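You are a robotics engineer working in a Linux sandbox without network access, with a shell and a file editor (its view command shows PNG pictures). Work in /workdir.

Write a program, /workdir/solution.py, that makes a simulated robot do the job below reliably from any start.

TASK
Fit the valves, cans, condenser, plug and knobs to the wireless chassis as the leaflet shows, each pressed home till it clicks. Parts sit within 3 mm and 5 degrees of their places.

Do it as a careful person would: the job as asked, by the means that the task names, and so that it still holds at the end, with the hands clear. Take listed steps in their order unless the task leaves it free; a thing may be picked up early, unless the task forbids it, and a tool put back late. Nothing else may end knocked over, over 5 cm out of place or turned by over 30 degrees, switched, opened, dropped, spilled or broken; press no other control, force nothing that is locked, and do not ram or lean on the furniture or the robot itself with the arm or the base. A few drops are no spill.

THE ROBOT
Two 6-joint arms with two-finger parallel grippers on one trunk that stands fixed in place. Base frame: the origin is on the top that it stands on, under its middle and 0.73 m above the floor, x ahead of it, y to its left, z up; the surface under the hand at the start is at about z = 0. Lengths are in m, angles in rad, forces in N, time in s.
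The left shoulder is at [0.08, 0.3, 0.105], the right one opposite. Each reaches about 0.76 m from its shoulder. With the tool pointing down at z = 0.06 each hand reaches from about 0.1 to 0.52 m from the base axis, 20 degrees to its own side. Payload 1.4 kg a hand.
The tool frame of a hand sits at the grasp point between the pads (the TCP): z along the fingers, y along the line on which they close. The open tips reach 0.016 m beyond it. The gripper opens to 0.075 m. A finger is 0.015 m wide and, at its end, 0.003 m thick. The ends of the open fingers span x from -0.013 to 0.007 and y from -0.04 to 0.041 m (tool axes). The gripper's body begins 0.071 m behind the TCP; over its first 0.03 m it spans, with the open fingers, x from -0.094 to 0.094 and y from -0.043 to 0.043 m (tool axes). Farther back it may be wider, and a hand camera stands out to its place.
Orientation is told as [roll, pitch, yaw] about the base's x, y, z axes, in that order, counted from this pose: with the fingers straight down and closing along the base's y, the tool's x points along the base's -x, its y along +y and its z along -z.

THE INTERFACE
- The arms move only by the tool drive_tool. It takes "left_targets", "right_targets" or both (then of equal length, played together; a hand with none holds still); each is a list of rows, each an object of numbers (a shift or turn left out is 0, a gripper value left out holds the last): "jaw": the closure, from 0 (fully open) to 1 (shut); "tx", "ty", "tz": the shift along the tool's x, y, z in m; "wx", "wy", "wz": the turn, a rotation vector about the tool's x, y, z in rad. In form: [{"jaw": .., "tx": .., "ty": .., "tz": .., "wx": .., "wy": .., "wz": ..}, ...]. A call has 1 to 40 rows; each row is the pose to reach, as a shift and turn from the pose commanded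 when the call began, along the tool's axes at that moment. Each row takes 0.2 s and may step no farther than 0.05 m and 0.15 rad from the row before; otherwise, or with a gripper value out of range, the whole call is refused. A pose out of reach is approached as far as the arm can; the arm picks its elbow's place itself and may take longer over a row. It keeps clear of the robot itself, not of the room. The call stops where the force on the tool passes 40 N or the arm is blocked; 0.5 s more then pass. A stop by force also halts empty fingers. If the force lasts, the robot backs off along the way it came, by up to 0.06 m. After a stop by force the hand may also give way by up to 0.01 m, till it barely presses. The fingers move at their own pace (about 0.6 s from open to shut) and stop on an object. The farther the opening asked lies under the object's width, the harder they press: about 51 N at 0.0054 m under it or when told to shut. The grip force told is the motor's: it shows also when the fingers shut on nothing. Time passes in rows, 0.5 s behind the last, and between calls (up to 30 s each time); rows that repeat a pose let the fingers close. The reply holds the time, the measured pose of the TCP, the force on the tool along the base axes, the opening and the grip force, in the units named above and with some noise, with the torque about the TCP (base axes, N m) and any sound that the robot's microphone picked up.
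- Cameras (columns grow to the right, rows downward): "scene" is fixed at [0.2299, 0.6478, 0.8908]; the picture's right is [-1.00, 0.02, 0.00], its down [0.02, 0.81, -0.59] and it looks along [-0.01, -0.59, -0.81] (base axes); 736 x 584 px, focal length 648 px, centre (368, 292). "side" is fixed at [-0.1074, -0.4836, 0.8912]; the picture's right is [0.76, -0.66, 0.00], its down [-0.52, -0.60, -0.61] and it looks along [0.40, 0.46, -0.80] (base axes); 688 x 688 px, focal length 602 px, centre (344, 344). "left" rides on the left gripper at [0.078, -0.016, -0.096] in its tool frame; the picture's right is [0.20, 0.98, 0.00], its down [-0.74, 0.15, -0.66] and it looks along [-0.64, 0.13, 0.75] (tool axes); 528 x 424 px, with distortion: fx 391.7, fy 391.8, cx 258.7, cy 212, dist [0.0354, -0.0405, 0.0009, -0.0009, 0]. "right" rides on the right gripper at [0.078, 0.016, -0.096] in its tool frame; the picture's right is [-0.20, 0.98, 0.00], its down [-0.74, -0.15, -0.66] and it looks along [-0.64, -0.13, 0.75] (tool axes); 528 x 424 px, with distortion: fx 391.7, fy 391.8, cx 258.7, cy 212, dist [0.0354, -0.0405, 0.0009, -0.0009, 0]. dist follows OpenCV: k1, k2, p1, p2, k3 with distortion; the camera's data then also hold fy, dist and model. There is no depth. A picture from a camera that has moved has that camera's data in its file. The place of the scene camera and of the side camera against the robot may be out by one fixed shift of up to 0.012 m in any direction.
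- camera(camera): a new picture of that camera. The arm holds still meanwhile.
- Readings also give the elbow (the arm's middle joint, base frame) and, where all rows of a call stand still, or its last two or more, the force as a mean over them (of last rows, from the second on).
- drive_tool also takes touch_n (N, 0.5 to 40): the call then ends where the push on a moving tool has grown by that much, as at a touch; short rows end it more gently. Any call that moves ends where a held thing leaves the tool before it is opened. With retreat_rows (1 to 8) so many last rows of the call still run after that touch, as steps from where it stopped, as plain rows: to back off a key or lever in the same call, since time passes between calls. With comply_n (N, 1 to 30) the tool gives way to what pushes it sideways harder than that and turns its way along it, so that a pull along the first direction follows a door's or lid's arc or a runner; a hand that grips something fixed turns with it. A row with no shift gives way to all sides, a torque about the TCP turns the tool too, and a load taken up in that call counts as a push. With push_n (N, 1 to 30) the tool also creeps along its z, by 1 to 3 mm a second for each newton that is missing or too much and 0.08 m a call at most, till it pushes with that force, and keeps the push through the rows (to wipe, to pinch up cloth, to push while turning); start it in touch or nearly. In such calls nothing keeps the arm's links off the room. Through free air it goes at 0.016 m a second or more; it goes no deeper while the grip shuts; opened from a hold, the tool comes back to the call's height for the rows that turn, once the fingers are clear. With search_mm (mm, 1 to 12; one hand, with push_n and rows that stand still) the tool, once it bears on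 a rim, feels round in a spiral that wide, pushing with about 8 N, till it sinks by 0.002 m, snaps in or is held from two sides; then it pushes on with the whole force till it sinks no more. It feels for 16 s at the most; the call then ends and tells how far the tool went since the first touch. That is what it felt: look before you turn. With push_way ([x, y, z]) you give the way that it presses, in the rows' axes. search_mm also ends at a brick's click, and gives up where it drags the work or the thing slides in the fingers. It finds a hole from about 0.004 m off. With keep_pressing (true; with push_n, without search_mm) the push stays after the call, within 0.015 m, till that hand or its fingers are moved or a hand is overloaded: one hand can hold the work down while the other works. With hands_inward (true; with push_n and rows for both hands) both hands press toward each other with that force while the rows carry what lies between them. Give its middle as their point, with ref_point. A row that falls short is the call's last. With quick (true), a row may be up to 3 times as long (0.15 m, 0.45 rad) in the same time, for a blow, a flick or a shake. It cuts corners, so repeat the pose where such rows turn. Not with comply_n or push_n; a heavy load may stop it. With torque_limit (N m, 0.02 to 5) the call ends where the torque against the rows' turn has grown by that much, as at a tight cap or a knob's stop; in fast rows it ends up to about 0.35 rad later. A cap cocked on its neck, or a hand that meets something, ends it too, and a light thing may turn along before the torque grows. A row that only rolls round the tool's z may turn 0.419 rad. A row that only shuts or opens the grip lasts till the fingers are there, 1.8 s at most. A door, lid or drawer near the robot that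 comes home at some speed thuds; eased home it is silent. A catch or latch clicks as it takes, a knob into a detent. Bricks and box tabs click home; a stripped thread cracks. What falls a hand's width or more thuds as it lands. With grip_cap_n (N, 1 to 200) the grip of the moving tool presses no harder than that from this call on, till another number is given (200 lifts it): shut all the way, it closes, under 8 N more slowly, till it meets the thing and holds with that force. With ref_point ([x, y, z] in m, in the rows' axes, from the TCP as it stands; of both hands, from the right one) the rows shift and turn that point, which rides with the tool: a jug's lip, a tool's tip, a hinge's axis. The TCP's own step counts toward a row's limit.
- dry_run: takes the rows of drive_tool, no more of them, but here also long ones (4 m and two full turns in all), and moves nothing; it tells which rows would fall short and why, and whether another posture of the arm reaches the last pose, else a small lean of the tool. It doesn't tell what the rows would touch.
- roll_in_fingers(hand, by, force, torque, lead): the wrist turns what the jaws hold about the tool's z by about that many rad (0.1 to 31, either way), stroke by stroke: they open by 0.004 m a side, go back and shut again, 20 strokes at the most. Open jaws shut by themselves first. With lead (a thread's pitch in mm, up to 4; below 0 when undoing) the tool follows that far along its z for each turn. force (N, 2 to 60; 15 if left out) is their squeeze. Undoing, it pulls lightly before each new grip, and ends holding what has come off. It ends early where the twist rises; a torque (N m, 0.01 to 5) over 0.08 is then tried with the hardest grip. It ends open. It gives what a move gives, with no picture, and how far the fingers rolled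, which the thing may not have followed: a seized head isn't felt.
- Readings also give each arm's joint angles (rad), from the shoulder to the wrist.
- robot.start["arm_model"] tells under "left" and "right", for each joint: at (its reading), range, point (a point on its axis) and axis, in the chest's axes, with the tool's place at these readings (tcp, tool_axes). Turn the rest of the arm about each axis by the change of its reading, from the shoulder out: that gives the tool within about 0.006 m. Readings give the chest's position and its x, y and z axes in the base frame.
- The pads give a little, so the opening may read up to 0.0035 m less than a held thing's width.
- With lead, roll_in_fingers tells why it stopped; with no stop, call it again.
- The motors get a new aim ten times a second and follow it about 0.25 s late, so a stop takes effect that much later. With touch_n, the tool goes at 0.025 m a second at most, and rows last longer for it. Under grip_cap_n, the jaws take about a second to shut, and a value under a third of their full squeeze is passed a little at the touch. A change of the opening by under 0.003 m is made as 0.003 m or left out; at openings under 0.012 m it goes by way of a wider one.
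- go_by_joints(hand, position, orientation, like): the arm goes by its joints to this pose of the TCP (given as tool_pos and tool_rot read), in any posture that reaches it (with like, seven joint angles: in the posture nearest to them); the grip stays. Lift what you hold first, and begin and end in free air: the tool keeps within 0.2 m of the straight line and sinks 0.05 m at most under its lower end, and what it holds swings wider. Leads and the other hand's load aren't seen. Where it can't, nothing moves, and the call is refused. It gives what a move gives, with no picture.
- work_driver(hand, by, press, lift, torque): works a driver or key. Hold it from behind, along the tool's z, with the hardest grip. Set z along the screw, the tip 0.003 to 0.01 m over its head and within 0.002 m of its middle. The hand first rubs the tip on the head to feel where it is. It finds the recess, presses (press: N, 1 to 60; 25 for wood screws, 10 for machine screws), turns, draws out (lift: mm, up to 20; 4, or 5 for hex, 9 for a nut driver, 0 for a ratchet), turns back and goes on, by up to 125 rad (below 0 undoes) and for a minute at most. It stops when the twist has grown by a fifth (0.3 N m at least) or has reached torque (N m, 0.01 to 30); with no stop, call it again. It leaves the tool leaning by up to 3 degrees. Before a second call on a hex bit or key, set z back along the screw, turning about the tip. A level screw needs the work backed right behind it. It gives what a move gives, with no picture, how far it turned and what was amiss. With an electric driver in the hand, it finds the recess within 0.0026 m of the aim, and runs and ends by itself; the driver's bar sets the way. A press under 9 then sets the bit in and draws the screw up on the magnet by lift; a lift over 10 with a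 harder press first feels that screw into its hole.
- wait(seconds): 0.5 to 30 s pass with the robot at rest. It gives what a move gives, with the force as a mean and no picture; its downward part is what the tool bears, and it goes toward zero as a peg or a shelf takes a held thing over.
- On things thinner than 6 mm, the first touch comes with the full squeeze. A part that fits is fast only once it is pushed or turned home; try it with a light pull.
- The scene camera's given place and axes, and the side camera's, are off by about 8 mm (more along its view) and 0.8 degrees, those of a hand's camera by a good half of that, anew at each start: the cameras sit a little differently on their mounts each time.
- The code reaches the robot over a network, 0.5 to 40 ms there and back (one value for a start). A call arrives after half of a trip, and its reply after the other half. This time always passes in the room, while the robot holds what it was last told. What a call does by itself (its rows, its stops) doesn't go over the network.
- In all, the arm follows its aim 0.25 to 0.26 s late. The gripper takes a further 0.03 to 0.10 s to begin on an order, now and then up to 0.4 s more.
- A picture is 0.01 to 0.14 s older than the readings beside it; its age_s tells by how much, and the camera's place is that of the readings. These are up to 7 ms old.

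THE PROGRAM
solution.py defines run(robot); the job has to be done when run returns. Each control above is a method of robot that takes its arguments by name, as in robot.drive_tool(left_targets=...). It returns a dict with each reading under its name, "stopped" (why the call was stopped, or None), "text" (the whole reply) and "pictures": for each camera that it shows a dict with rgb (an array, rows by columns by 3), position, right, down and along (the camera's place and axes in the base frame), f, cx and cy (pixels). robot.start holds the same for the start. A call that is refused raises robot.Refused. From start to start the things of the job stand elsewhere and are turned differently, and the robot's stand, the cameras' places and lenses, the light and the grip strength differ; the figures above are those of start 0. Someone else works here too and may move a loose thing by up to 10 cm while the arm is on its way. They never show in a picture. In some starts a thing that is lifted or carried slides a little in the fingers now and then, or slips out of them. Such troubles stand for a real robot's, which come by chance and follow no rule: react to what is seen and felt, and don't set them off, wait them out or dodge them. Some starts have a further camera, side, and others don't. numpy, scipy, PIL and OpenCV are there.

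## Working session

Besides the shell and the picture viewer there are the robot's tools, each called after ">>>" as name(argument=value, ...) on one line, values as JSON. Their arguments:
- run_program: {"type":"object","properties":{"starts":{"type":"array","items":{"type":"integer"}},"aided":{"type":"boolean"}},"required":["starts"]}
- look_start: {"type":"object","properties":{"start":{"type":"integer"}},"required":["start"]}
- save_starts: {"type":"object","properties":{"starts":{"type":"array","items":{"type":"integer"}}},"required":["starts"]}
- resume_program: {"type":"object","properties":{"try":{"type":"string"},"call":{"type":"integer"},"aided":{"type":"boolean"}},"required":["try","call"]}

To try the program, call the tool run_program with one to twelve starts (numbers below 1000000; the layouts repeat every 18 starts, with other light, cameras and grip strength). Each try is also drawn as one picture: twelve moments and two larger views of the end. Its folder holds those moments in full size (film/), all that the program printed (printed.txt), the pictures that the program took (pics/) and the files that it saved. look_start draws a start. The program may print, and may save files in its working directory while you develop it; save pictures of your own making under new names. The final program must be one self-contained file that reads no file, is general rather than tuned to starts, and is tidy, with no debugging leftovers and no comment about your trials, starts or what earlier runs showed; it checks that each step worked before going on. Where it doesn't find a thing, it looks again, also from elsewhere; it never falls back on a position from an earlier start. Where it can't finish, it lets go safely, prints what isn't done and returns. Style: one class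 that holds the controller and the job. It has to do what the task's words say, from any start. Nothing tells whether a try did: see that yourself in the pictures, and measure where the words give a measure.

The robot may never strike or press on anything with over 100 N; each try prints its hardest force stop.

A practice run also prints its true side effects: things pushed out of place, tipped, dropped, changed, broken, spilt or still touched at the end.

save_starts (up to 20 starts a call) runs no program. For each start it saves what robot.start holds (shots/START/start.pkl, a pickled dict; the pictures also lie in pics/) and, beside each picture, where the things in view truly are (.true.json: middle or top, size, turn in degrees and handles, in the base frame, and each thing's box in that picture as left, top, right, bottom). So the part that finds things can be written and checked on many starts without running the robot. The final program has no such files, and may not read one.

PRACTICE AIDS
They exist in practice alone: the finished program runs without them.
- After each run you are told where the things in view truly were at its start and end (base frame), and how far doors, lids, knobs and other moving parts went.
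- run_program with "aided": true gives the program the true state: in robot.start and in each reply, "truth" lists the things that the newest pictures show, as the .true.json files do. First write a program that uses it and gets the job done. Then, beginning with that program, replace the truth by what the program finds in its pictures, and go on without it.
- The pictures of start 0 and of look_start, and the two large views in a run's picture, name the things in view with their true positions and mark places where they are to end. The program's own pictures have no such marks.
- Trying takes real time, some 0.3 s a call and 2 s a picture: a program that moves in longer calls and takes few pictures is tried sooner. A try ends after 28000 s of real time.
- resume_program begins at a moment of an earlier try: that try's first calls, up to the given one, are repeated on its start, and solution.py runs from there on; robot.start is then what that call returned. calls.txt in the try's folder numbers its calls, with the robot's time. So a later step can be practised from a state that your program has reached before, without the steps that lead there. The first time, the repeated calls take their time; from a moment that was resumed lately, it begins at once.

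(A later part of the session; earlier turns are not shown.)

```bash
cd /workdir; cat src/d_scene.py
```

```text
    # ---- Looking ----

    def look(self, hand):
        picture = self.robot.camera(camera=hand)["pictures"][hand]
        self.note_pose(hand, camera_pose(picture) @ inverse(self.arms[hand].mount))
        return self.view_of(hand, picture, {name: (arm.joints + arm.lag, arm.opening) for name, arm in self.arms.items()})

    def view_of(self, hand, picture, postures):
        """The first few pictures of a camera also tell its colour cast."""
        lens, tone = straighten(picture)
        height, width = np.array(tone.shape[:2]) // COARSE
        shades = shade_of(tone[:height * COARSE, :width * COARSE].reshape(height, COARSE, width, COARSE, 3).mean((1, 3)))
        odds = self.arms[hand].cast_odds
        if len(odds) < 6:
            odds.append(colour_odds(np.float32(shades[2:height // 2:9, 4::9].reshape(-1, 3) - CASTS[:, None])).max(-1).sum(-1))
        likeness = likeness_of(shades - CASTS[sum(odds).argmax()])
        return self.locate(Record(hand=hand, lens=lens, tone=tone, light=shades[..., 2], likeness=likeness,
                                  postures=postures))

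    def locate(self, view):
        """Gives a view its camera's pose and the depth of the robot in it, by the latest calibration."""
        view.camera, solids = self.camera(view.hand, view.postures[view.hand][0]), []
        for hand, (joints, opening) in view.postures.items():
            balls = self.arm_balls(hand, joints, palm_balls(hand))
            solids += solids_of(finger_pieces(opening), self.frames(hand, joints)[3])
            solids += ball_solids(np.vstack(balls[:2] if hand == view.hand else balls))
            solids += solids_of(ARM_FOOT.pieces, self.stands[hand].pose)
        height, width = view.likeness.shape[:2]
        depth = first_hit(view.camera[:3, 3], rays_of(view, *grid(np.arange(height), np.arange(width))), solids)[0]
        view.depth = cv2.erode(np.float32(depth).reshape(height, width), np.ones((3, 3)), borderType=cv2.BORDER_REPLICATE)
        view.depth[int(0.88 * height):] = 0   # the lowest rows show the gripper's own body
        return view

    def survey(self, hand, spots, count, distances=(0.22, 0.34), lowest=0.8, hiding=()):
        """Yields views that together show the spots from several sides, none looking flatter than lowest."""
        self.park(OTHER[hand])
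        arm, tries = self.arms[hand], 12000
        heading, roll = self.random.uniform(-np.pi, np.pi, (2, tries))
        aimed = shift(*spots[self.random.integers(len(spots), size=tries)].T) @ turn("z", heading)
        aimed = aimed @ turn("y", np.pi / 2 + self.random.uniform(lowest, np.pi / 2, tries)) @ turn("z", roll)
        cameras = aimed @ shift(z=-self.random.uniform(*distances, tries)) @ turn("x", -0.17)
        joints, margin = self.joints_for(hand, cameras @ inverse(arm.mount))
        chosen = np.flatnonzero((margin > 0.08) & (np.abs(joints[:, 4]) < 1.2))[:500]
        chosen = chosen[self.free_room(hand, joints[chosen]).min(-1) > 1.25 * BERTH] if len(chosen) else chosen
        joints, local = joints[chosen], place(inverse(cameras[chosen]), spots)
        across, down = np.moveaxis(local[..., :2] / np.maximum(local[..., 2:], 0.01), -1, 0)
        shown = (np.abs(across) < 0.58) & (down > -0.46) & (down < np.where(np.abs(across) < 0.14, 0.3, -0.06))
        eyes, solids = cameras[chosen, :3, 3], solids_in(hiding)
        shown &= np.array([first_hit(spot, eyes - spot, solids)[0] > 1 for spot in spots]).T
        worth = shown * np.minimum(distances[0] / norm(local), 1)
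        rays, fresh, novel = unit(spots - eyes[:, None]), np.ones(worth.shape), np.ones(len(joints))
        while count and novel.any():
            gain = (worth * fresh).sum(1) * novel * np.exp(-0.25 * np.abs(joints - arm.joints) @ JOINT_REACH)
            best = np.argmax(gain + 1e-9 * novel)
            novel *= 1 - np.exp(-(norm(joints - joints[best]) / 0.9) ** 2)
            route = self.route(hand, joints[best])
            if route is not None:
                self.follow(hand, route)
                fresh *= 1 - worth[best] * (0.4 + 0.6 * np.exp(-(norm(rays - rays[best]) / 0.4) ** 2))
                count -= 1
                yield self.look(hand)

    # ---- Calibration on the chassis and the boards ----

    def fit_fixture(self, view, fixture, reach=0):
        """Where one view shows a fixture, seeking it that many pixels off, or None."""
        if fixture.pose is None or len(outline(view, fixture.shape, fixture.pose)[0]) < 100:
            return None
        guess = Record(shape=fixture.shape, pose=slide_onto(view, fixture, reach) if reach else fixture.pose)
        found = fit([view], guess, view.camera @ SIGHTING_POINT, np.repeat((0.01, 0.04) if reach else (0.004, 0.015), 3),
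                    (5, 4, 3, 2, 1.5), (0.0004, 0.002),
                    self.things(but=[fixture]) + [part for part in self.parts if part.hand])
        return found if found.match > 0.75 and found.count > 80 else None

    def sight(self, view, fixture, reach=0):
        """Keeps where the camera was against a fixture, if the view shows it."""
        found = self.fit_fixture(view, fixture, reach)
        if found:
            self.sightings.append(Record(hand=view.hand, name=fixture.name, joints=view.postures[view.hand][0],
                                         seen=inverse(found.pose) @ view.camera @ SIGHTING_POINT,
                                         weight=np.linalg.cholesky(found.information + 1e-3 * np.eye(6)).T))
        return found is not None

    def calibrate(self):
        """Finds the arms' errors and the fixtures' places that best explain all sightings."""
        names = list(dict.fromkeys(each.name for each in self.sightings))
        poses, groups = np.array([self.fixtures[name].pose for name in names]), []
        for index, hand in enumerate(SIDES):
            rows = [(names.index(each.name), each.joints, each.seen, each.weight) for each in self.sightings if each.hand == hand]
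            groups += [(hand, slice(18 * index, 18 * index + 18), *map(np.array, zip(*rows)))] if rows else []

        def moved(values):
            x, y, heading = values[36:].reshape(-1, 3).T
            return poses @ shift(x, y) @ turn("z", heading)

        def misfits(values):
            result = [values[:36] / np.tile(ERROR_SPREAD, 2), values[36:] / 0.1]
            for hand, errors, which, joints, seen, weight in groups:
                miss = inverse(moved(values)[which] @ seen) @ self.camera(hand, joints, values[errors]) @ SIGHTING_POINT
                result.append((weight @ to_vector(miss)[..., None]).ravel())
            return np.concatenate(result)

        start = np.r_[self.arms["left"].errors, self.arms["right"].errors, np.zeros(3 * len(names))]
        values = least_squares(misfits, start, loss="soft_l1", f_scale=2.5, x_scale=0.01, max_nfev=30).x
        self.arms["left"].errors, self.arms["right"].errors = values[:18], values[18:36]
        for name, pose in zip(names, moved(values)):
            self.fixtures[name].pose = pose

    # ---- Finding things ----

    def find_fixture(self, fixture, views, cells):
        """Seeks a fixture that stands on the table, and notes its pose if its edges fit."""
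        shape, best, slope = fixture.shape, None, LEAFLET_SLOPE * (fixture.name == "leaflet")
        x, y, heading = (self.random.uniform(*bounds, 30000) for bounds in BOUNDS[fixture.name])
        poses = shift(x, y) @ turn("z", heading) @ turn("x", slope)
        for pose in search(cells, LEAFLET_FOOT if slope else shape, poses, (0.006, 0.006, 0, 0, 0, 0.04), self.random,
                           6 if slope else 3, shape.bounds.half * CORNERS, 1):
            guess = Record(shape=shape, pose=pose)
            if len(views) == 1:
                guess.pose = slide_onto(views[0], guess, 30)
            loose = 0.03 if len(views) == 1 else 0.005
            found = fit(views, guess, origin_of(pose), (0.01, 0.01, loose / 3, loose, loose, 0.05), (8, 6, 4, 3, 2, 1.5),
                        others=self.things(but=[fixture]))
            if found.count > 300 and (best is None or found.match > best.match):
                best = found
        if best is None or best.match < (0.6 if "board" in fixture.name else 0.85):
            return False
        fixture.pose = best.pose if slope else on_table(best.pose)
        return True

    def fit_part(self, views, shape, pose, others, blurs=(6, 4, 3, 2, 1.3), spread=(0.005, 0.15), most=10):
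        """Fits a resting part in the nearest views that show it, and rates the fit by its edges and colours."""
        middle = pose @ shift(z=shape.length / 2)
        depths = [(middle[:3, 3] - view.camera[:3, 3]) @ view.camera[:3, 2] for view in views]
        views = [views[k] for k in np.argsort(depths) if 0.04 < depths[k] < 0.45 and shows(views[k], middle[:3, 3])]
        if not views:
            return Record(shape=shape, pose=pose, rating=0.0, count=0)
        others = [other for other in others if gap_to(other.shape.bounds, place(inverse(other.pose), middle[:3, 3])) < 0.12]
        spread = np.repeat(spread, 3) * (1, 1, 1, 1, 1, 1e-3 if shape.round else 1)
        found = fit(views[:most], Record(shape=shape, pose=pose), middle, spread, blurs, others=others)
        colour, around = colour_match(views[:most], found, others)
        found.rating = (0.5 * found.match + 0.25 * colour + 0.3 * min(around, 0.8)) * found.count / (found.count + 10)
        found.rating -= min(20 * max(abs(self.height_over_ground(found)) - 0.003, 0), 0.15)
        return found

    def height_over_ground(self, part):
        """How far a part floats over the table, a board or the deck; below nought if it is sunk into one."""
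        corners = place(part.pose, np.vstack([each.corners for each in part.shape.pieces]))
        corners = np.vstack([corners, (corners + corners[::-1]) / 2, (corners + np.roll(corners, 32, 0)) / 2])
        grounds = [each for each in self.fixtures.values() if each.name != "leaflet" and each.pose is not None]
        return min([corners[:, 2].min()] + [gap_to(each.shape.pieces[0], place(inverse(each.pose), corners)).min()
                                            for each in grounds])

    def offers_for(self, shape, views, cells, known, count):
        """Fits of a shape at the places that have its colours, each the best of many ways to lie or stand."""
        looks = cells.colours[..., :11, [each.colour for each in shape.pieces]].sum(-1) * (cells.seen[..., :11] > 0.8)
        odds = np.float64(looks.ravel()) ** 2 + 1e-12
        spots = np.unravel_index(self.random.choice(odds.size, 30000, p=odds / odds.sum()), looks.shape)
        stances, middle = stances_of(shape), shift(z=shape.length / 2)
        poses = shift(*(FIRST_CELL + CELL * np.transpose(spots)).T) @ self.random.choice(stances, 30000)
        poses = search(cells, shape, poses, (0.004, 0.004, 0.003, 0.1, 0.1, 0.15), self.random, 6 * count, middle[None, :3, 3], 1.6)

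        def best_of(guesses, most):
            rough = [self.fit_part(views, shape, guess, known, (6, 4, 2.5), (0.005, 0.25), 4) for guess in guesses]
            return [self.fit_part(views, shape, each.pose, known) for each in sorted(rough, key=lambda each: -each.rating)[:most]]

        tried = [np.zeros(3)]
        for pose in [each.pose for each in best_of(poses, count) if each.rating > 0.6] + list(poses[:count - 2]):
            if norm(tried - (pose @ middle)[:3, 3]).min() > 0.012:
                tried.append((pose @ middle)[:3, 3])
                best = max(best_of([pose, *origin_of(pose @ middle) @ stances], 3), key=lambda each: each.rating)
                yield self.polish(views, best, known) if best.rating > 0.65 else best

    def polish(self, views, found, others, margin=0.0):
        """A fit may have caught on an edge beside the right one, so it is tried again from poses near by."""
        middle = shift(z=found.shape.length / 2)
        steps = [np.eye(4), DOWN, shift(z=0.007), shift(z=-0.007), *turn("x", [0.4, -0.4]), *turn("y", [0.4, -0.4])]
        steps = steps[:4] if found.shape.length > 0.04 else steps
        trials = [self.fit_part(views, found.shape, found.pose @ middle @ step @ inverse(middle), others, (4, 2.5, 1.7, 1.3))
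                  for step in steps]
        return max([found, *trials], key=lambda each: each.rating + margin * (each is found))

    def find_parts(self, views):
        """Seeks the lost parts anywhere that the views show. The best fit is taken first, and so on."""
        for count, least in ((2, 0.84), (4, 0.8), (6, 0.76)):
            known, lost = self.things(), [part.name for part in self.parts if part.pose is None]
            if not lost:
                return
            cells = gather(views, known)
            offers = [(name, offer) for name in dict.fromkeys(lost)
                      for offer in self.offers_for(SHAPES[name], views, cells, known, count * lost.count(name))]
            for name, offer in sorted(offers, key=lambda each: -each[1].rating):
                wanted = [part for part in self.parts if part.name == name and part.pose is None]
                core = place_balls(offer.pose, np.array([(*offer.shape.bounds.centre, 0.5 * offer.shape.bounds.half.min())]))
                if wanted and offer.rating > least and self.gap_to_things(core, self.things()) > 0:
                    self.accept(wanted[0], offer, views)

    def accept(self, part, found, views):
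        """Takes a fit as the part's place, set down on what it rests on."""
        part.votes *= 0 if part.pose is None else np.sign(part.pose[:3, 2] @ found.pose[:3, 2])
        height = self.height_over_ground(found)
        part.pose, part.rating = shift(z=-height * (height < 0.003)) @ found.pose, found.rating
        self.tell_ends(part, views, part.pose)

    def lose(self, part):
        if part.hand:
            self.arms[part.hand].part = None
        part.last_seen, part.pose, part.hand = part.pose[:2, 3], None, None

    def tell_ends(self, part, views, seen):
        """Turns a can, which these views show at that pose, end for end if its dot says so. Tells whether it did."""
        if part.name == "can":
            part.votes += sum(dot_votes(view, seen, solids_in(self.things(but=[part]))) for view in views)
        if part.votes >= 0:
            return False
        part.pose, part.votes = part.pose @ shift(z=part.shape.length) @ DOWN, -part.votes
        if part.hand:
            self.arms[part.hand].grip = inverse(part.pose) @ self.tool(part.hand)
        return True

    def map_clutter(self, views):
        """Notes how far each cell is from the heaps of cells through which nothing known shows."""
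        cells = gather(views, self.things())
        filled = ndimage.binary_opening((cells.seen > 0.5) & (cells.colours[..., 0] < 0.15), np.ones((3, 3, 2)))
        filled &= np.cumsum((cells.seen > 0.5) & ~filled, axis=2) < 5
        filled[..., 12:] = False
        self.clutter = CELL * (ndimage.distance_transform_edt(~filled) - ndimage.distance_transform_edt(filled))

    # ---- Surveys ----

    def learn_arm(self, hand):
        """Calibrates an arm on the chassis, which is first sought if need be. Gives the views that it took."""
        views = []
        for view in self.survey(hand, MIDDLE_SPOTS, 10, (0.3, 0.36), 0.9):
            views.append(view)
            if self.chassis.pose is not None or self.find_fixture(self.chassis, [view], gather([view], [])):
                if self.sight(view, self.chassis, 50):
                    self.calibrate()
            if sum(each.hand == hand for each in self.sightings) == 2:
                break
        else:
            raise Trouble("the chassis wasn't found")
        for view in self.survey(hand, place(self.chassis.pose, DECK_SPOTS), 6, (0.16, 0.28), 0.55):
            views.append(view)
            if self.sight(view, self.chassis, 24):
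                self.calibrate()
        return views

    def survey_table(self):
        """Finds the chassis, the boards, the leaflet, the parts and whatever else lies about."""
        views = []
        for hand in SIDES:
            views += self.learn_arm(hand)
            views += self.survey(hand, LEAFLET_SPOTS, 2, (0.35, 0.5), 0.1)
            views += self.survey(hand, TABLE_SPOTS[SIDES[hand] * TABLE_SPOTS[:, 1] > 0.1], 9)
        for view in views:
            self.locate(view)
        for hand in ("left", "right", None):
            cells = gather(views, self.things())
            for fixture in self.fixtures.values():
                if fixture.pose is None:
                    self.find_fixture(fixture, views, cells)
            if hand is None or self.fixtures["leaflet"].pose is not None:
                break
            views += self.survey(hand, LEAFLET_SPOTS, 3, (0.3, 0.45), 0.3)
        self.find_parts(views)
        self.sightings = []
        for view, fixture in itertools.product(views, self.fixtures.values()):
            if fixture.name != "leaflet":
                self.sight(view, fixture)
        self.calibrate()
        for view in views:
            self.locate(view)
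        for part in self.parts:
            self.refit(views, [part])
        for hand in SIDES:
            if any(part.pose is None for part in self.parts):
                seen = gather(views, self.things()).seen[(*np.int32((TABLE_SPOTS - FIRST_CELL) / CELL).T,)]
                own = np.flatnonzero(SIDES[hand] * TABLE_SPOTS[:, 1] > 0)
                views += self.survey(hand, TABLE_SPOTS[own[np.argsort(seen[own])[:len(own) // 2]]], 5, lowest=0.7)
        self.find_parts(views)
        self.map_clutter(views)

    def refit(self, views, parts):
        """Fits parts anew, the first in any case and the others if these views are no worse. What is gone is lost."""
        for part in parts:
            if part.pose is not None and not part.hand:
                others = self.things(but=[part])
                found = self.fit_part(views, part.shape, part.pose, others)
                if found.count > 80:
                    found = self.polish(views, found, others, 0.025)
                    if found.rating > (0.72 if part is parts[0] else part.rating - 0.02):
                        self.accept(part, found, views)
                    elif part is parts[0] or found.rating < 0.62:
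                        self.lose(part)

    def inspect(self, part):
        """Looks at a part and its neighbours from close by."""
        middle = (part.pose @ shift(z=part.shape.length / 2))[:3, 3]
        spots = place(part.pose, np.outer((0, 0.5, 1), part.shape.length * UP)) + 0.004 * UP
        views = list(self.survey("left" if middle[1] > 0 else "right", spots, 3, (0.16, 0.27), 0.7, self.things(but=[part])))
        self.refit(views, [part] + [other for other in self.things(but=[part, *self.fixtures.values()])
                                    if norm(other.pose[:3, 3] - middle) < 0.12])

    def seek(self, part):
        """Looks for a lost part round its last place, then all over the table."""
        views, last_seen, part.last_seen = [], part.last_seen, None
        for reach in (0.13, 0.26, 2) if last_seen is not None else [2]:
            spots = TABLE_SPOTS[norm(TABLE_SPOTS[:, :2] - (0 if last_seen is None else last_seen)) < reach]
            for hand, side in SIDES.items():
                own = spots[side * spots[:, 1] > 0]
                if len(own) > len(spots) / 6:
                    views += self.survey(hand, own, 3 + len(own) // 14, lowest=0.7)
            self.refit(views, [part] + self.parts)
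            self.find_parts(views)
            if part.pose is not None:
                return
        raise Trouble(f"the {part.name} wasn't found")

    def find_chassis_again(self, hand):
        """Makes sure of the chassis's place, in case it has been moved."""
        for view in self.survey(hand, (place(self.chassis.pose, DECK_SPOTS) + MIDDLE_SPOTS.mean(0)) / 2, 6, (0.3, 0.36), 0.9):
            if self.fit_fixture(view, self.chassis) or self.find_fixture(self.chassis, [view], gather([view], [])):
                self.see_chassis(view)
                self.chassis_doubted = False
                return

    def see_chassis(self, view):
        """Where a view shows the chassis, which is noted if it has shifted."""
        found = self.fit_fixture(view, self.chassis) or self.fit_fixture(view, self.chassis, 30)
        if not found:
            held = solids_in([part for part in self.parts if part.hand])
            self.chassis_doubted = len(outline(view, self.chassis.shape, self.chassis.pose, held)[0]) > 200
            if self.chassis_doubted:
                raise Trouble("the chassis isn't where it was")
            return self.chassis.pose
        if norm(place(found.pose, DECK_SPOTS) - place(self.chassis.pose, DECK_SPOTS)).mean() > 0.005:
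            self.chassis.pose = on_table(found.pose)
        return found.pose

    def see_part(self, view, part, pose, pivot, spread, depth, jumps=()):
        """Where one view shows a part that is about at this pose.

        It may stray from there about the pivot's axes by the spread, but only by depth along the line of sight,
        unless it fits far better after one of the jumps. A part that is mostly hidden is taken to be there.
        """
        others, best, ray = self.things(but=[part]), Record(rating=-1), unit(pivot[:3, 3] - view.camera[:3, 3])
        if len(outline(view, part.shape, pose, solids_in(others))[0]) < max(0.45 * len(outline(view, part.shape, pose)[0]), 12):
            return pose
        steps = np.vstack([np.zeros(6), 2 * np.diag(spread), -2 * np.diag(spread)])
        steps[:, :3] -= np.outer(steps[:, :3] @ (ray @ pivot[:3, :3]), ray @ pivot[:3, :3])
        steps = steps[np.r_[True, np.tile(np.array(spread) > np.repeat((0.0015, 0.04), 3), 2)]]
        narrow, wide = (2.5, 2, 1.7, 1.3), (7, 5, 3.5, 2.5, 1.7, 1.3)
        trials = [(np.zeros(6), narrow, 0)] + [(step, wide, 0.02) for step in steps] + [(jump, wide, 0.06) for jump in jumps]
        for step, blurs, margin in trials:
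            if best.rating + margin < 0.95:
                guess = Record(shape=part.shape, pose=pivot @ from_vector(step) @ inverse(pivot) @ pose)
                found = fit([view], guess, pivot, spread, blurs, (0.0002, 0.001), others, ray / depth)
                found.rating = 0.7 * found.match + 0.3 * colour_match([view], found, others)[0]
                best = found if found.rating > best.rating + margin else best
        self.seen = best
        if best.rating < (0.55 if part.hand else 0.65):
            if not part.hand:
                self.lose(part)
            raise Trouble(f"the {part.name} isn't where it was")
        return best.pose
```

```bash
cd /workdir; cat off/cu.py; cd off; OMP_NUM_THREADS=1 python3 cu.py 032_start46 190,191,192,196,264,265 3 2>&1 | tail -5
```

```text
from data import *
a=sys.argv; d=sorted(glob.glob(f'/workdir/runs/{a[1]}*'))[-1]; vs=[int(x) for x in a[2].split(',')]
S,V=load(d=d,which=vs); ims=[]
for w in V:
    restore(S,w); name,g,seen=w.rec['seen'][int(a[4]) if len(a)>4 else 0]; sh=SHAPES[name]
    ims.append(crop(w,(seen@shift(z=sh.length/2))[:3,3],0.012+sh.length/2,480,[Record(shape=sh,pose=seen)]))
montage(ims,int(a[3]) if len(a)>3 else 4,'/workdir/tmp/m.png',1,vs)
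```

```bash
cd /workdir; cat src/b_vision.py; cat src/e_plan.py
```

```text
# ---- Pictures. A thing is a shape at a pose; a view is a picture with its camera ----

COARSE = 3   # colours and depths are kept for squares of so many pixels


def straighten(picture):
    """The lens and the undistorted picture, as square roots so that edges in shade count too."""
    lens = np.array([[picture["f"], 0, picture["cx"]], [0, picture["fy"], picture["cy"]], [0, 0, 1]])
    maps = cv2.initUndistortRectifyMap(lens, np.array(picture["dist"]), None, lens, picture["rgb"].shape[1::-1],
                                       cv2.CV_32FC1)
    tone = np.sqrt(picture["rgb"].astype(np.float32) / 255 + 0.01)
    tone = cv2.remap(tone, *maps, cv2.INTER_LINEAR, borderMode=cv2.BORDER_REPLICATE)
    return lens, cv2.GaussianBlur(tone, (0, 0), 0.5)


def project(view, points):
    local = (points - view.camera[:3, 3]) @ view.camera[:3, :3]
    return local[..., :2] / np.maximum(local[..., 2:], 0.01) * view.lens.diagonal()[:2] + view.lens[:2, 2]


def rays_of(view, rows, columns):
    """The rays through coarse pixels, each as long as it takes to get a metre deeper."""
    pixels = COARSE * np.c_[columns, rows] + (COARSE - 1) / 2
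    return np.c_[(pixels - view.lens[:2, 2]) / view.lens.diagonal()[:2], np.ones(len(rows))] @ view.camera[:3, :3].T


def solids_of(pieces, pose):
    """Each piece as its faces and a ball round it, in the base's frame."""
    back = inverse(pose)
    return [(each.faces @ back, pose[:3, :3] @ each.centre + pose[:3, 3], norm(each.half)) for each in pieces]


def solids_in(things):
    return [solid for thing in things for solid in solids_of(thing.shape.pieces, thing.pose)]


def ball_solids(balls):
    ways = unit(np.array([way for way in itertools.product((-1, 0, 1), repeat=3) if any(way)], float))
    return [(np.c_[ways, -ways @ ball[:3] - ball[3]], ball[:3], 1.15 * ball[3]) for ball in balls]


def in_front_of(thing, view, solids):
    """The solids that may hide some of a thing."""
    eye = view.camera[:3, 3]
    offsets = np.array([place(thing.pose, thing.shape.bounds.centre)[0]] + [centre for _, centre, _ in solids]) - eye
    radii, ranges = np.array([norm(thing.shape.bounds.half) + 0.015] + [radius for *_, radius in solids]), norm(offsets)
    spans = np.where(radii < ranges, np.arcsin(np.minimum(radii / ranges, 1)), np.pi)
    apart = np.arccos(np.clip(unit(offsets) @ unit(offsets[0]), -1, 1))
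    near = (apart < spans + spans[0]) & (ranges - radii < ranges[0] + radii[0])
    return [solids[k] for k in np.flatnonzero(near[1:])]


def first_hit(eye, rays, solids):
    """After how many of its own lengths each ray first meets a solid, and which one."""
    reach, which, ways = np.full(len(rays), np.inf), np.full(len(rays), -1), unit(rays)
    for index, (faces, centre, radius) in enumerate(solids):
        offset = centre - eye
        tangent = offset @ offset - radius ** 2
        near = np.flatnonzero(ways @ offset > (np.sqrt(tangent) if tangent > 0 else -1))
        if len(near):
            slope = rays[near] @ faces[:, :3].T + 1e-12
            crossing = -(faces[:, :3] @ eye + faces[:, 3] + 0.0004) / slope
            enter = np.where(slope < 0, crossing, 0).max(1)
            hit = (enter < np.where(slope > 0, crossing, np.inf).min(1)) & (enter < reach[near])
            reach[near[hit]], which[near[hit]] = enter[hit], index
    return reach, which


def shows(view, points):
    """Whether points lie in the picture and before any of the robot."""
    pixels, depths = project(view, points), (points - view.camera[:3, 3]) @ view.camera[:3, 2]
    column, row = np.moveaxis(np.int32(np.clip(pixels / COARSE, 0, np.subtract(view.depth.shape[::-1], 1))), -1, 0)
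    inside = ((pixels > 4) & (pixels < np.subtract(view.tone.shape[1::-1], 4))).all(-1)
    return inside & (depths > 0.02) & (depths < view.depth[row, column])


def outline(view, shape, pose, solids=(), spacing=3.0):
    """The points of a thing's outlines and edges that the view shows, their pixels and normals."""
    eye, ahead = view.camera[:3, 3], view.camera[:3, 2]
    points, ways = [place(pose, shape.edges[:, :3])], [shape.edges[:, 3:] @ pose[:3, :3].T]
    for each in shape.pieces:
        corners = place(pose, each.corners)
        if each.outlined and ((corners - eye) @ ahead).min() > 0.02:
            pixels = project(view, corners)
            start = cv2.convexHull(pixels.astype(np.float32), returnPoints=False)[:, 0]
            end = np.roll(start, -1)
            run = np.r_[0, np.cumsum(norm(pixels[end] - pixels[start]) + 1e-9)]
            at = np.arange(0.5, run[-1], spacing)
            side = np.searchsorted(run, at) - 1
            ways.append(corners[end[side]] - corners[start[side]])
            points.append(corners[start[side]] + ways[-1] * ((at - run[side]) / np.diff(run)[side])[:, None])
    points, ways = np.vstack(points), unit(np.vstack(ways))
    shown = shows(view, points)
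    shown[shown] = first_hit(eye, points[shown] - eye, [*solids, *solids_of(shape.pieces, pose)])[0] >= 1
    points, ways = points[shown], ways[shown]
    pixels = project(view, points)
    return points, pixels, unit(project(view, points + 1e-4 * ways) - pixels)[:, ::-1] * (1, -1)


def edges_across(view, pixels, normals, reach):
    """The offsets and strengths of the picture's edges along each normal."""
    steps, colours = np.arange(-reach - 1, reach + 1.01, 0.5), 0
    for aside in (-1.2, 0, 1.2):
        line = (pixels + aside * normals[:, ::-1] * (1, -1))[:, None] + steps[:, None] * normals[:, None]
        colours = colours + cv2.remap(view.tone, line.astype(np.float32), None, cv2.INTER_LINEAR,
                                      borderMode=cv2.BORDER_REPLICATE)
    change = norm(colours[:, 3:] - colours[:, :-3]) / 4.5
    before, here, after = change[:, :-2], change[:, 1:-1], change[:, 2:]
    peak = (here > before) & (here >= after) & (here > 0.006)
    offsets = steps[1:-4] + 0.75 + 0.25 * (before - after) / np.minimum(before - 2 * here + after, -1e-9)
    strengths = peak * here ** 2 / (here ** 2 + 0.02 ** 2)
    best = np.argsort(-strengths, axis=1)[:, :max(4, int(reach))]
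    return np.take_along_axis(offsets * peak, best, 1), np.take_along_axis(strengths, best, 1)


def fit(views, thing, pivot, spread, blurs=(5, 3, 2, 1.5), play=(0.0007, 0.003), others=(), firm=np.zeros(3)):
    """Moves a thing till its outlines lie on the pictures' edges.

    It shifts along and turns about the pivot's axes, as far as the spread makes likely, and less along
    firm (a way divided by its spread). Each view may disagree with the rest by some play. The match
    is the share of the outline that was found.
    """
    back, slack = inverse(pivot), np.diag(np.repeat(play, 3) ** 2)
    prior, move, own = np.diag(1 / np.array(spread, float) ** 2), np.zeros(6), np.zeros((len(views), 6))
    prior[:3, :3] += np.outer(firm @ pivot[:3, :3], firm @ pivot[:3, :3])
    solids = solids_in(others)
    blockers = [in_front_of(thing, view, solids) for view in views]
    for blur in blurs:
        traces = []
        for view, solids, at in zip(views, blockers, own):
            points, pixels, normals = outline(view, thing.shape, pivot @ from_vector(at) @ back @ thing.pose, solids)
            if len(points) < 8:
                points, pixels, normals = np.zeros((1, 3)), np.full((1, 2), -99.0), np.zeros((1, 2))
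            local = place(inverse(view.camera), points)
            pull = np.c_[normals, -(normals * local[:, :2]).sum(1) / local[:, 2]] * view.lens[0, 0] / local[:, 2:]
            pull = pull @ view.camera[:3, :3].T @ pivot[:3, :3]
            slopes = np.c_[pull, np.cross(place(back, points) - at[:3], pull)]
            offsets, strengths = edges_across(view, pixels, normals, 3 * blur)
            traces.append((slopes, offsets + (slopes @ at)[:, None], strengths))
        for _ in range(6):
            sums, found = [], []
            for (slopes, offsets, strengths), at in zip(traces, own):
                weights = strengths * np.exp(-0.5 * ((offsets - (slopes @ at)[:, None]) / blur) ** 2)
                total = weights.sum(1)
                found.append(total / (total + 0.25))
                weighted = slopes.T * found[-1] / (1 + blur ** 2)
                sums.append((weighted @ slopes, weighted @ ((weights * offsets).sum(1) / (total + 1e-12))))
            damped = [np.linalg.solve(np.eye(6) + matrix @ slack, np.c_[matrix, vector]) for matrix, vector in sums]
            move = np.linalg.solve(prior + sum(damped)[:, :6], sum(damped)[:, 6])
            own = np.array([move + slack @ (both[:, 6] - both[:, :6] @ move) for both in damped])
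    found = np.concatenate(found)
    return Record(shape=thing.shape, pose=pivot @ from_vector(move) @ back @ thing.pose, match=found.mean() / 0.8,
                  count=len(found), information=sum(damped)[:, :6])


def edge_ways(tone, blur):
    """The way that edges run at each pixel, as cosine and sine of twice their normal's angle."""
    across, down = cv2.Sobel(tone, -1, 1, 0) / 8, cv2.Sobel(tone, -1, 0, 1) / 8
    xx, xy, yy = (across * across).sum(2), (across * down).sum(2), (down * down).sum(2)
    return cv2.GaussianBlur(np.dstack([xx - yy, 2 * xy]) / (xx + yy + 0.015 ** 2)[..., None], (0, 0), blur)


def slide_onto(view, thing, reach):
    """A thing's pose, swung about the camera till its outlines lie about on the picture's edges."""
    _, pixels, normals = outline(view, thing.shape, thing.pose, spacing=6)
    margin = reach + 40
    ways, centre, best = np.pad(edge_ways(view.tone, 2), ((margin, margin),) * 2 + ((0, 0),)), view.lens[:2, 2], None
    for roll in np.radians(np.arange(-6, 7, 2)) * reach / 50:
        rolled = turn("z", roll)[:2, :2]
        spots = np.round((pixels - centre) @ rolled.T + centre).astype(int) + margin
        score = np.zeros((reach + 1, reach + 1), np.float32)
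        for (x, y), (u, v) in zip(spots, normals @ rolled.T):
            score += ways[y - reach:y + reach + 1:2, x - reach:x + reach + 1:2] @ np.float32([u * u - v * v, 2 * u * v])
        if best is None or score.max() > best[0]:
            row, column = np.unravel_index(score.argmax(), score.shape)
            best = score.max(), roll, np.array([2 * row - reach, reach - 2 * column]) / view.lens[0, 0]
    return view.camera @ from_vector(np.r_[0, 0, 0, -best[2], 0]) @ turn("z", best[1]) @ inverse(view.camera) @ thing.pose

    # ---- Planning: how to take a part, to pass it on and to put it in ----

    def path_costs(self, hand, paths, widths, things, costs, groups):
        """Adds to each cost that of leading the hand along a path which starts at a grip.

        Of each group of paths only the cheapest is kept.
        """
        joints, margin = self.joints_for(hand, paths)
        costs = costs + 3 * tightness(margin.min(1), 0.2, 0.03)
        for steps, wanted in ((slice(0, 1), 0.0045), (slice(1, None), 0.008)):
            for some in batches(np.isfinite(costs)):
                fingers = place_balls(paths[some, steps], finger_balls(widths[some], FINE_MARKS, SWEEP)[:, None])
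                costs[some] += 4 * tightness(self.gap_to_things(fingers, things).min(1), wanted, -SWEEP)
                costs[some] += np.clip(0.3 - self.gap_to_clutter(fingers[:, 0]) / 0.015, 0, 2)
        for some in batches(np.isfinite(costs)):
            gap = self.room(hand, joints[some][:, [0, -2, -1]], palm_balls(hand), things, rest_posture(OTHER[hand]))
            costs[some] += 4 * tightness(gap.min(1), 0.018, 0.004)
            costs[some] += np.clip(0.3 - self.gap_to_clutter(place_balls(paths[some, 0], palm_balls(hand))) / 0.015, 0, 3)
        best = costs.reshape(groups, -1).argmin(1) + np.arange(groups) * (len(costs) // groups)
        return Record(costs=costs[best], tools=paths[best, 0], index=best)

    def pick_costs(self, hand, part, grips, but=()):
        """For each grip, the cheapest way to reach it where the part lies and to lift the part."""
        tools = (part.pose @ spins_of(part.shape, 24) @ grips.poses[:, None]).reshape(-1, 4, 4)
        paths = np.stack([tools, tools @ shift(z=-0.006), tools @ shift(z=-0.02), shift(z=0.02) @ tools,
                          shift(z=LIFT) @ tools, tools @ shift(z=-APPROACH)], 1)
        each = len(tools) // len(grips.poses)
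        costs = np.repeat(grips.costs, each) + 0.5 * tightness(-tools[:, 2, 2], 1, 0.45) + 4 * tools[:, 2, 1] ** 2
        costs[np.abs(tools[:, 2, 1]) > 0.6] = np.inf
        costs += repeat_costs(hand, part, tools)
        return self.path_costs(hand, paths, np.repeat(grips.widths, each), self.things(but=[part, *but]), costs,
                               len(grips.poses))

    def least_pick_cost(self, part, but=()):
        return min(30, *(self.pick_costs(hand, part, grips_of(part.name), but).costs.min() for hand in SIDES))

    def shoves_of(self, part):
        """Yields ways to push a part, or to roll a lying one, with the shut fingertips, with the cost of its grip there."""
        balls, things = place_balls(part.pose, part_balls(part.shape)), self.things(but=[part])
        middle, (low, high) = place(part.pose, part.shape.bounds.centre)[0], np.sort(balls[:, 2])[[0, -1]]
        leans, spins = grid((-0.25, 0, 0.25, 0.5), circle_of(12))
        for quarter, far in itertools.product(range(4), (ROLL, PUSH, 2 * PUSH)):
            heading = on_table(part.pose @ turn("y", -np.pi / 2)) @ turn("z", quarter * np.pi / 2)
            way, rolled = far * heading[:3, 0], far == ROLL
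            passed = place_balls(shift(*(np.linspace(0.25, 1, 4)[:, None] * way + 0.003 * UP).T), balls)
            if rolled and (quarter % 2 == 0 or abs(part.pose[2, 2]) > 0.5) or self.gap_to_things(passed, things).min() < -0.0015:
                continue
            if rolled:
                tip, stroke = np.r_[middle[:2], high - 0.003] - 0.25 * way, 2 * way - 0.002 * UP
            else:
                behind = ((balls[:, :3] - middle) @ unit(way)).min() - 0.013
                tip, stroke = np.r_[middle[:2], low + 0.008] + behind * unit(way), way + 0.008 * unit(way)
            moved = Record(name=part.name, shape=part.shape, pose=shift(*way) @ part.pose, tried=[])
            tools = shift(*tip - heading[:3, 3]) @ heading @ turn("y", leans) @ turn("z", spins) @ DOWN @ shift(z=-FINGER[-1, 0])
            down, across = (np.stack([shift(*step) @ tools for step in steps], 1) for steps in (
                np.outer((0, 0.02, LIFT), UP), (0 * UP, stroke / 2, stroke, stroke + LIFT * UP)))
            cost, shut = self.least_pick_cost(moved, [part]) + 20 * far + 0.5 * np.abs(leans), np.zeros(len(tools))
            for hand in SIDES:
                costs = cost + repeat_costs(hand, part, tools)
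                costs = self.path_costs(hand, down, shut, things + [part] * (not rolled), costs, len(tools)).costs
                best = self.path_costs(hand, across, shut, things, costs, 1)
                yield Record(cost=best.costs[0], hand=hand, tool=best.tools[0], way=way, stroke=stroke)

    def sight_gaps(self, hand, tools, part, step):
        """How far the things that stand on the chassis keep from the camera's line of sight to a seat."""
        eyes, foot = (tools @ self.arms[hand].mount)[:, None, :3, 3], (self.chassis.pose @ step.seat)[:3, 3] + step.rim * UP
        shares = np.broadcast_to(np.linspace(0.15, 0.7, 6)[:, None], (len(tools), 6, 1))
        cone = np.concatenate([eyes + shares * (foot - eyes), shares * part.shape.bounds.half[1]], -1)
        return self.gap_to_things(cone, [self.chassis])

    def put_costs(self, hand, part, grips, step):
        """For each grip, the cheapest way to lower the part to its seat in view, to press it home and to leave it."""
        chassis, spins = self.chassis, spins_of(part.shape, 24)
        tools = (chassis.pose @ step.seat @ spins @ grips.poses[:, None]).reshape(-1, 4, 4)
        held = np.repeat(grips.poses, len(spins), 0)
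        top = np.maximum(step.clear + 0.01, part.shape.length + 0.022 - held[:, 2, 3])
        paths = shift(z=np.c_[0 * top, 0 * top + 0.006, top / 2, top]) @ tools[:, None]
        costs = grips.costs + tightness(grips.slants + 0.8, 0.8, 0) + 4 * tightness(1.1 - grips.slants, 0.75, 0)
        costs = np.repeat(costs, len(spins)) + repeat_costs(hand, part, tools)
        joints, margin = self.joints_for(hand, tools)
        costs[margin < 0.03] = np.inf
        for some in batches(np.isfinite(costs)):
            seen = place(inverse(tools[some] @ self.arms[hand].mount) @ chassis.pose, chassis.shape.edges[::8, :3])
            seen = (np.abs(seen[..., 0]) < 0.62 * seen[..., 2]) & (np.abs(seen[..., 1] / seen[..., 2] + 0.22) < 0.28)
            leads = -self.force_leads(hand, joints[some], held[some])[..., 2]
            aims = joints[some] + np.clip(31 * leads, -LEAD_LIMITS, LEAD_LIMITS)
            costs[some] += 2 * tightness(seen.mean(1), 0.2, 0) + 6 * tightness(1 / np.abs(leads / LEAD_LIMITS).max(1) - 12, 20, 0)
            costs[some] += 3 * tightness(self.own_room(hand, aims), 0.02, 0)
            costs[some] += 3.5 * tightness(self.sight_gaps(hand, tools[some], part, step) + 0.015, 0.03, -1).clip(0, 1)
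            costs[some] += tightness(np.minimum(aims - JOINT_LOW, JOINT_HIGH - aims).min(1), 0.05, 0.02)
        return self.path_costs(hand, paths, np.repeat(grips.widths, len(spins)), self.things(but=[part]), costs,
                               len(grips.poses))

    def best_pass(self, giver, part, firsts, first_costs, seconds, second_costs):
        """The cheapest way to pass a part from one of the first grips to one of the second, or None."""
        spins = spins_of(part.shape, 12)
        i, j, k = grid(spread_out(firsts, first_costs, 24), spread_out(seconds, second_costs, 30), np.arange(len(spins)))
        first, second, costs = firsts.poses[i], spins[k] @ seconds.poses[j], first_costs[i] + second_costs[j]
        gaps, best = np.full(len(i), FAR), None
        totals = np.where((first[:, :3, 2] * second[:, :3, 2]).sum(1) < 0.6, costs, np.inf)
        for most, back_first, back_second in ((len(i), 0, 0), (600, 0, 0.012), (400, 0.012, 0), (300, 0, 0.03), (200, 0.03, 0)):
            totals[np.argsort(totals)[most:]] = np.inf
            for some in batches(np.isfinite(totals)):
                gaps[some] = np.minimum(gaps[some], gap_in_passing(
                    giver, first[some] @ shift(z=-back_first), second[some] @ shift(z=-back_second),
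                    firsts.widths[i[some]], seconds.widths[j[some]]))
                totals[some] = costs[some] + 4 * tightness(gaps[some], 0.011, 0.001)
        for n in np.argsort(totals)[:60]:
            if totals[n] < (best.cost - 0.2 if best else np.inf):
                meeting = self.meeting(giver, first[n], second[n])
                if meeting and (best is None or totals[n] + meeting.cost < best.cost):
                    best = Record(cost=totals[n] + meeting.cost, first=i[n], second=second[n], width=seconds.widths[j[n]],
                                  pose=meeting.pose)
        return best

    def meeting(self, giver, first, second, count=4000):
        """The best pose in the air for a part that both hands hold by these grips, or None."""
        poses = shift(*self.random.uniform((0.2, -0.18, 0.15), (0.44, 0.18, 0.32), (count, 3)).T)
        poses[:, :3, :3] = Rotation.from_quat(self.random.normal(size=(count, 4))).as_matrix()
        costs, postures, things = 3 * (poses[:, 2, 3] - 0.15), {}, self.things()
        for hand, grip in ((giver, first), (OTHER[giver], second)):
            postures[hand], margin = self.joints_for(hand, poses[:, None] @ grip @ shift(z=[0, -APPROACH]))
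            costs += 2 * tightness(margin.min(1), 0.25, 0.08) + 0.5 * np.maximum(np.abs(postures[hand][:, 0, 4]) - 1, 0)
        live = np.argsort(costs)[:min(30, np.isfinite(costs).sum())]
        if not len(live):
            return None
        links = {}
        for hand in SIDES:
            balls = self.hand_balls(hand, 0.05)
            costs[live] += 2 * tightness(self.room(hand, postures[hand][live], balls, things).min(1), FAR, BERTH)
            links[hand] = self.arm_balls(hand, postures[hand][live, 0], balls)
        for hand in SIDES:
            gap = gap_between(np.concatenate(links[hand][:3], -2), np.concatenate(links[OTHER[hand]], -2))
            costs[live] += 2 * tightness(gap, FAR, 0.012)
        best = live[costs[live].argmin()]
        return Record(cost=costs[best], pose=poses[best]) if np.isfinite(costs[best]) else None

    def plan(self, part, step=None):
        """The cheapest way on for a part that lies or is held: to its seat, to the other hand, or only aside."""
        grips = grips_of(part.name)
        puts = functools.cache(lambda hand: self.put_costs(hand, part, grips, step))
        if part.hand:
            firsts = grip_table(part.shape, self.arms[part.hand].grip[None])
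            firsts.costs[:], firsts.widths[:] = np.minimum(firsts.costs, 2), self.arms[part.hand].opening + 0.0015
            picks = {part.hand: Record(costs=firsts.costs, tools=self.tool(part.hand)[None])}
        else:
            firsts, picks = grips, {hand: self.pick_costs(hand, part, grips) for hand in SIDES}
        plans = [Record(cost=pick.costs.min() + ASIDE_COST, hand=hand, first=pick.costs.argmin(), put=None, passing=None)
                 for hand, pick in picks.items()]
        hands = sorted((hand for hand in picks if step and np.isfinite(picks[hand].costs.min())),
                       key=lambda hand: picks[hand].costs.min())
        for hand in hands:
            put = self.put_costs(hand, part, firsts, step) if part.hand else puts(hand)
            costs = picks[hand].costs + put.costs
            plans.append(Record(cost=costs.min(), hand=hand, first=costs.argmin(), put=put.tools[costs.argmin()], passing=None))
        for hand in hands:
            if picks[hand].costs.min() + PASSING_COST < min(each.cost for each in plans):
                passing = self.best_pass(hand, part, firsts, picks[hand].costs, grips, puts(OTHER[hand]).costs + PASSING_COST)
                if passing:
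                    plans.append(Record(cost=passing.cost, hand=hand, first=passing.first, put=None, passing=passing))
        best = min(plans, key=lambda each: each.cost)
        best.tool, best.width = picks[best.hand].tools[best.first], firsts.widths[best.first]
        return best
```

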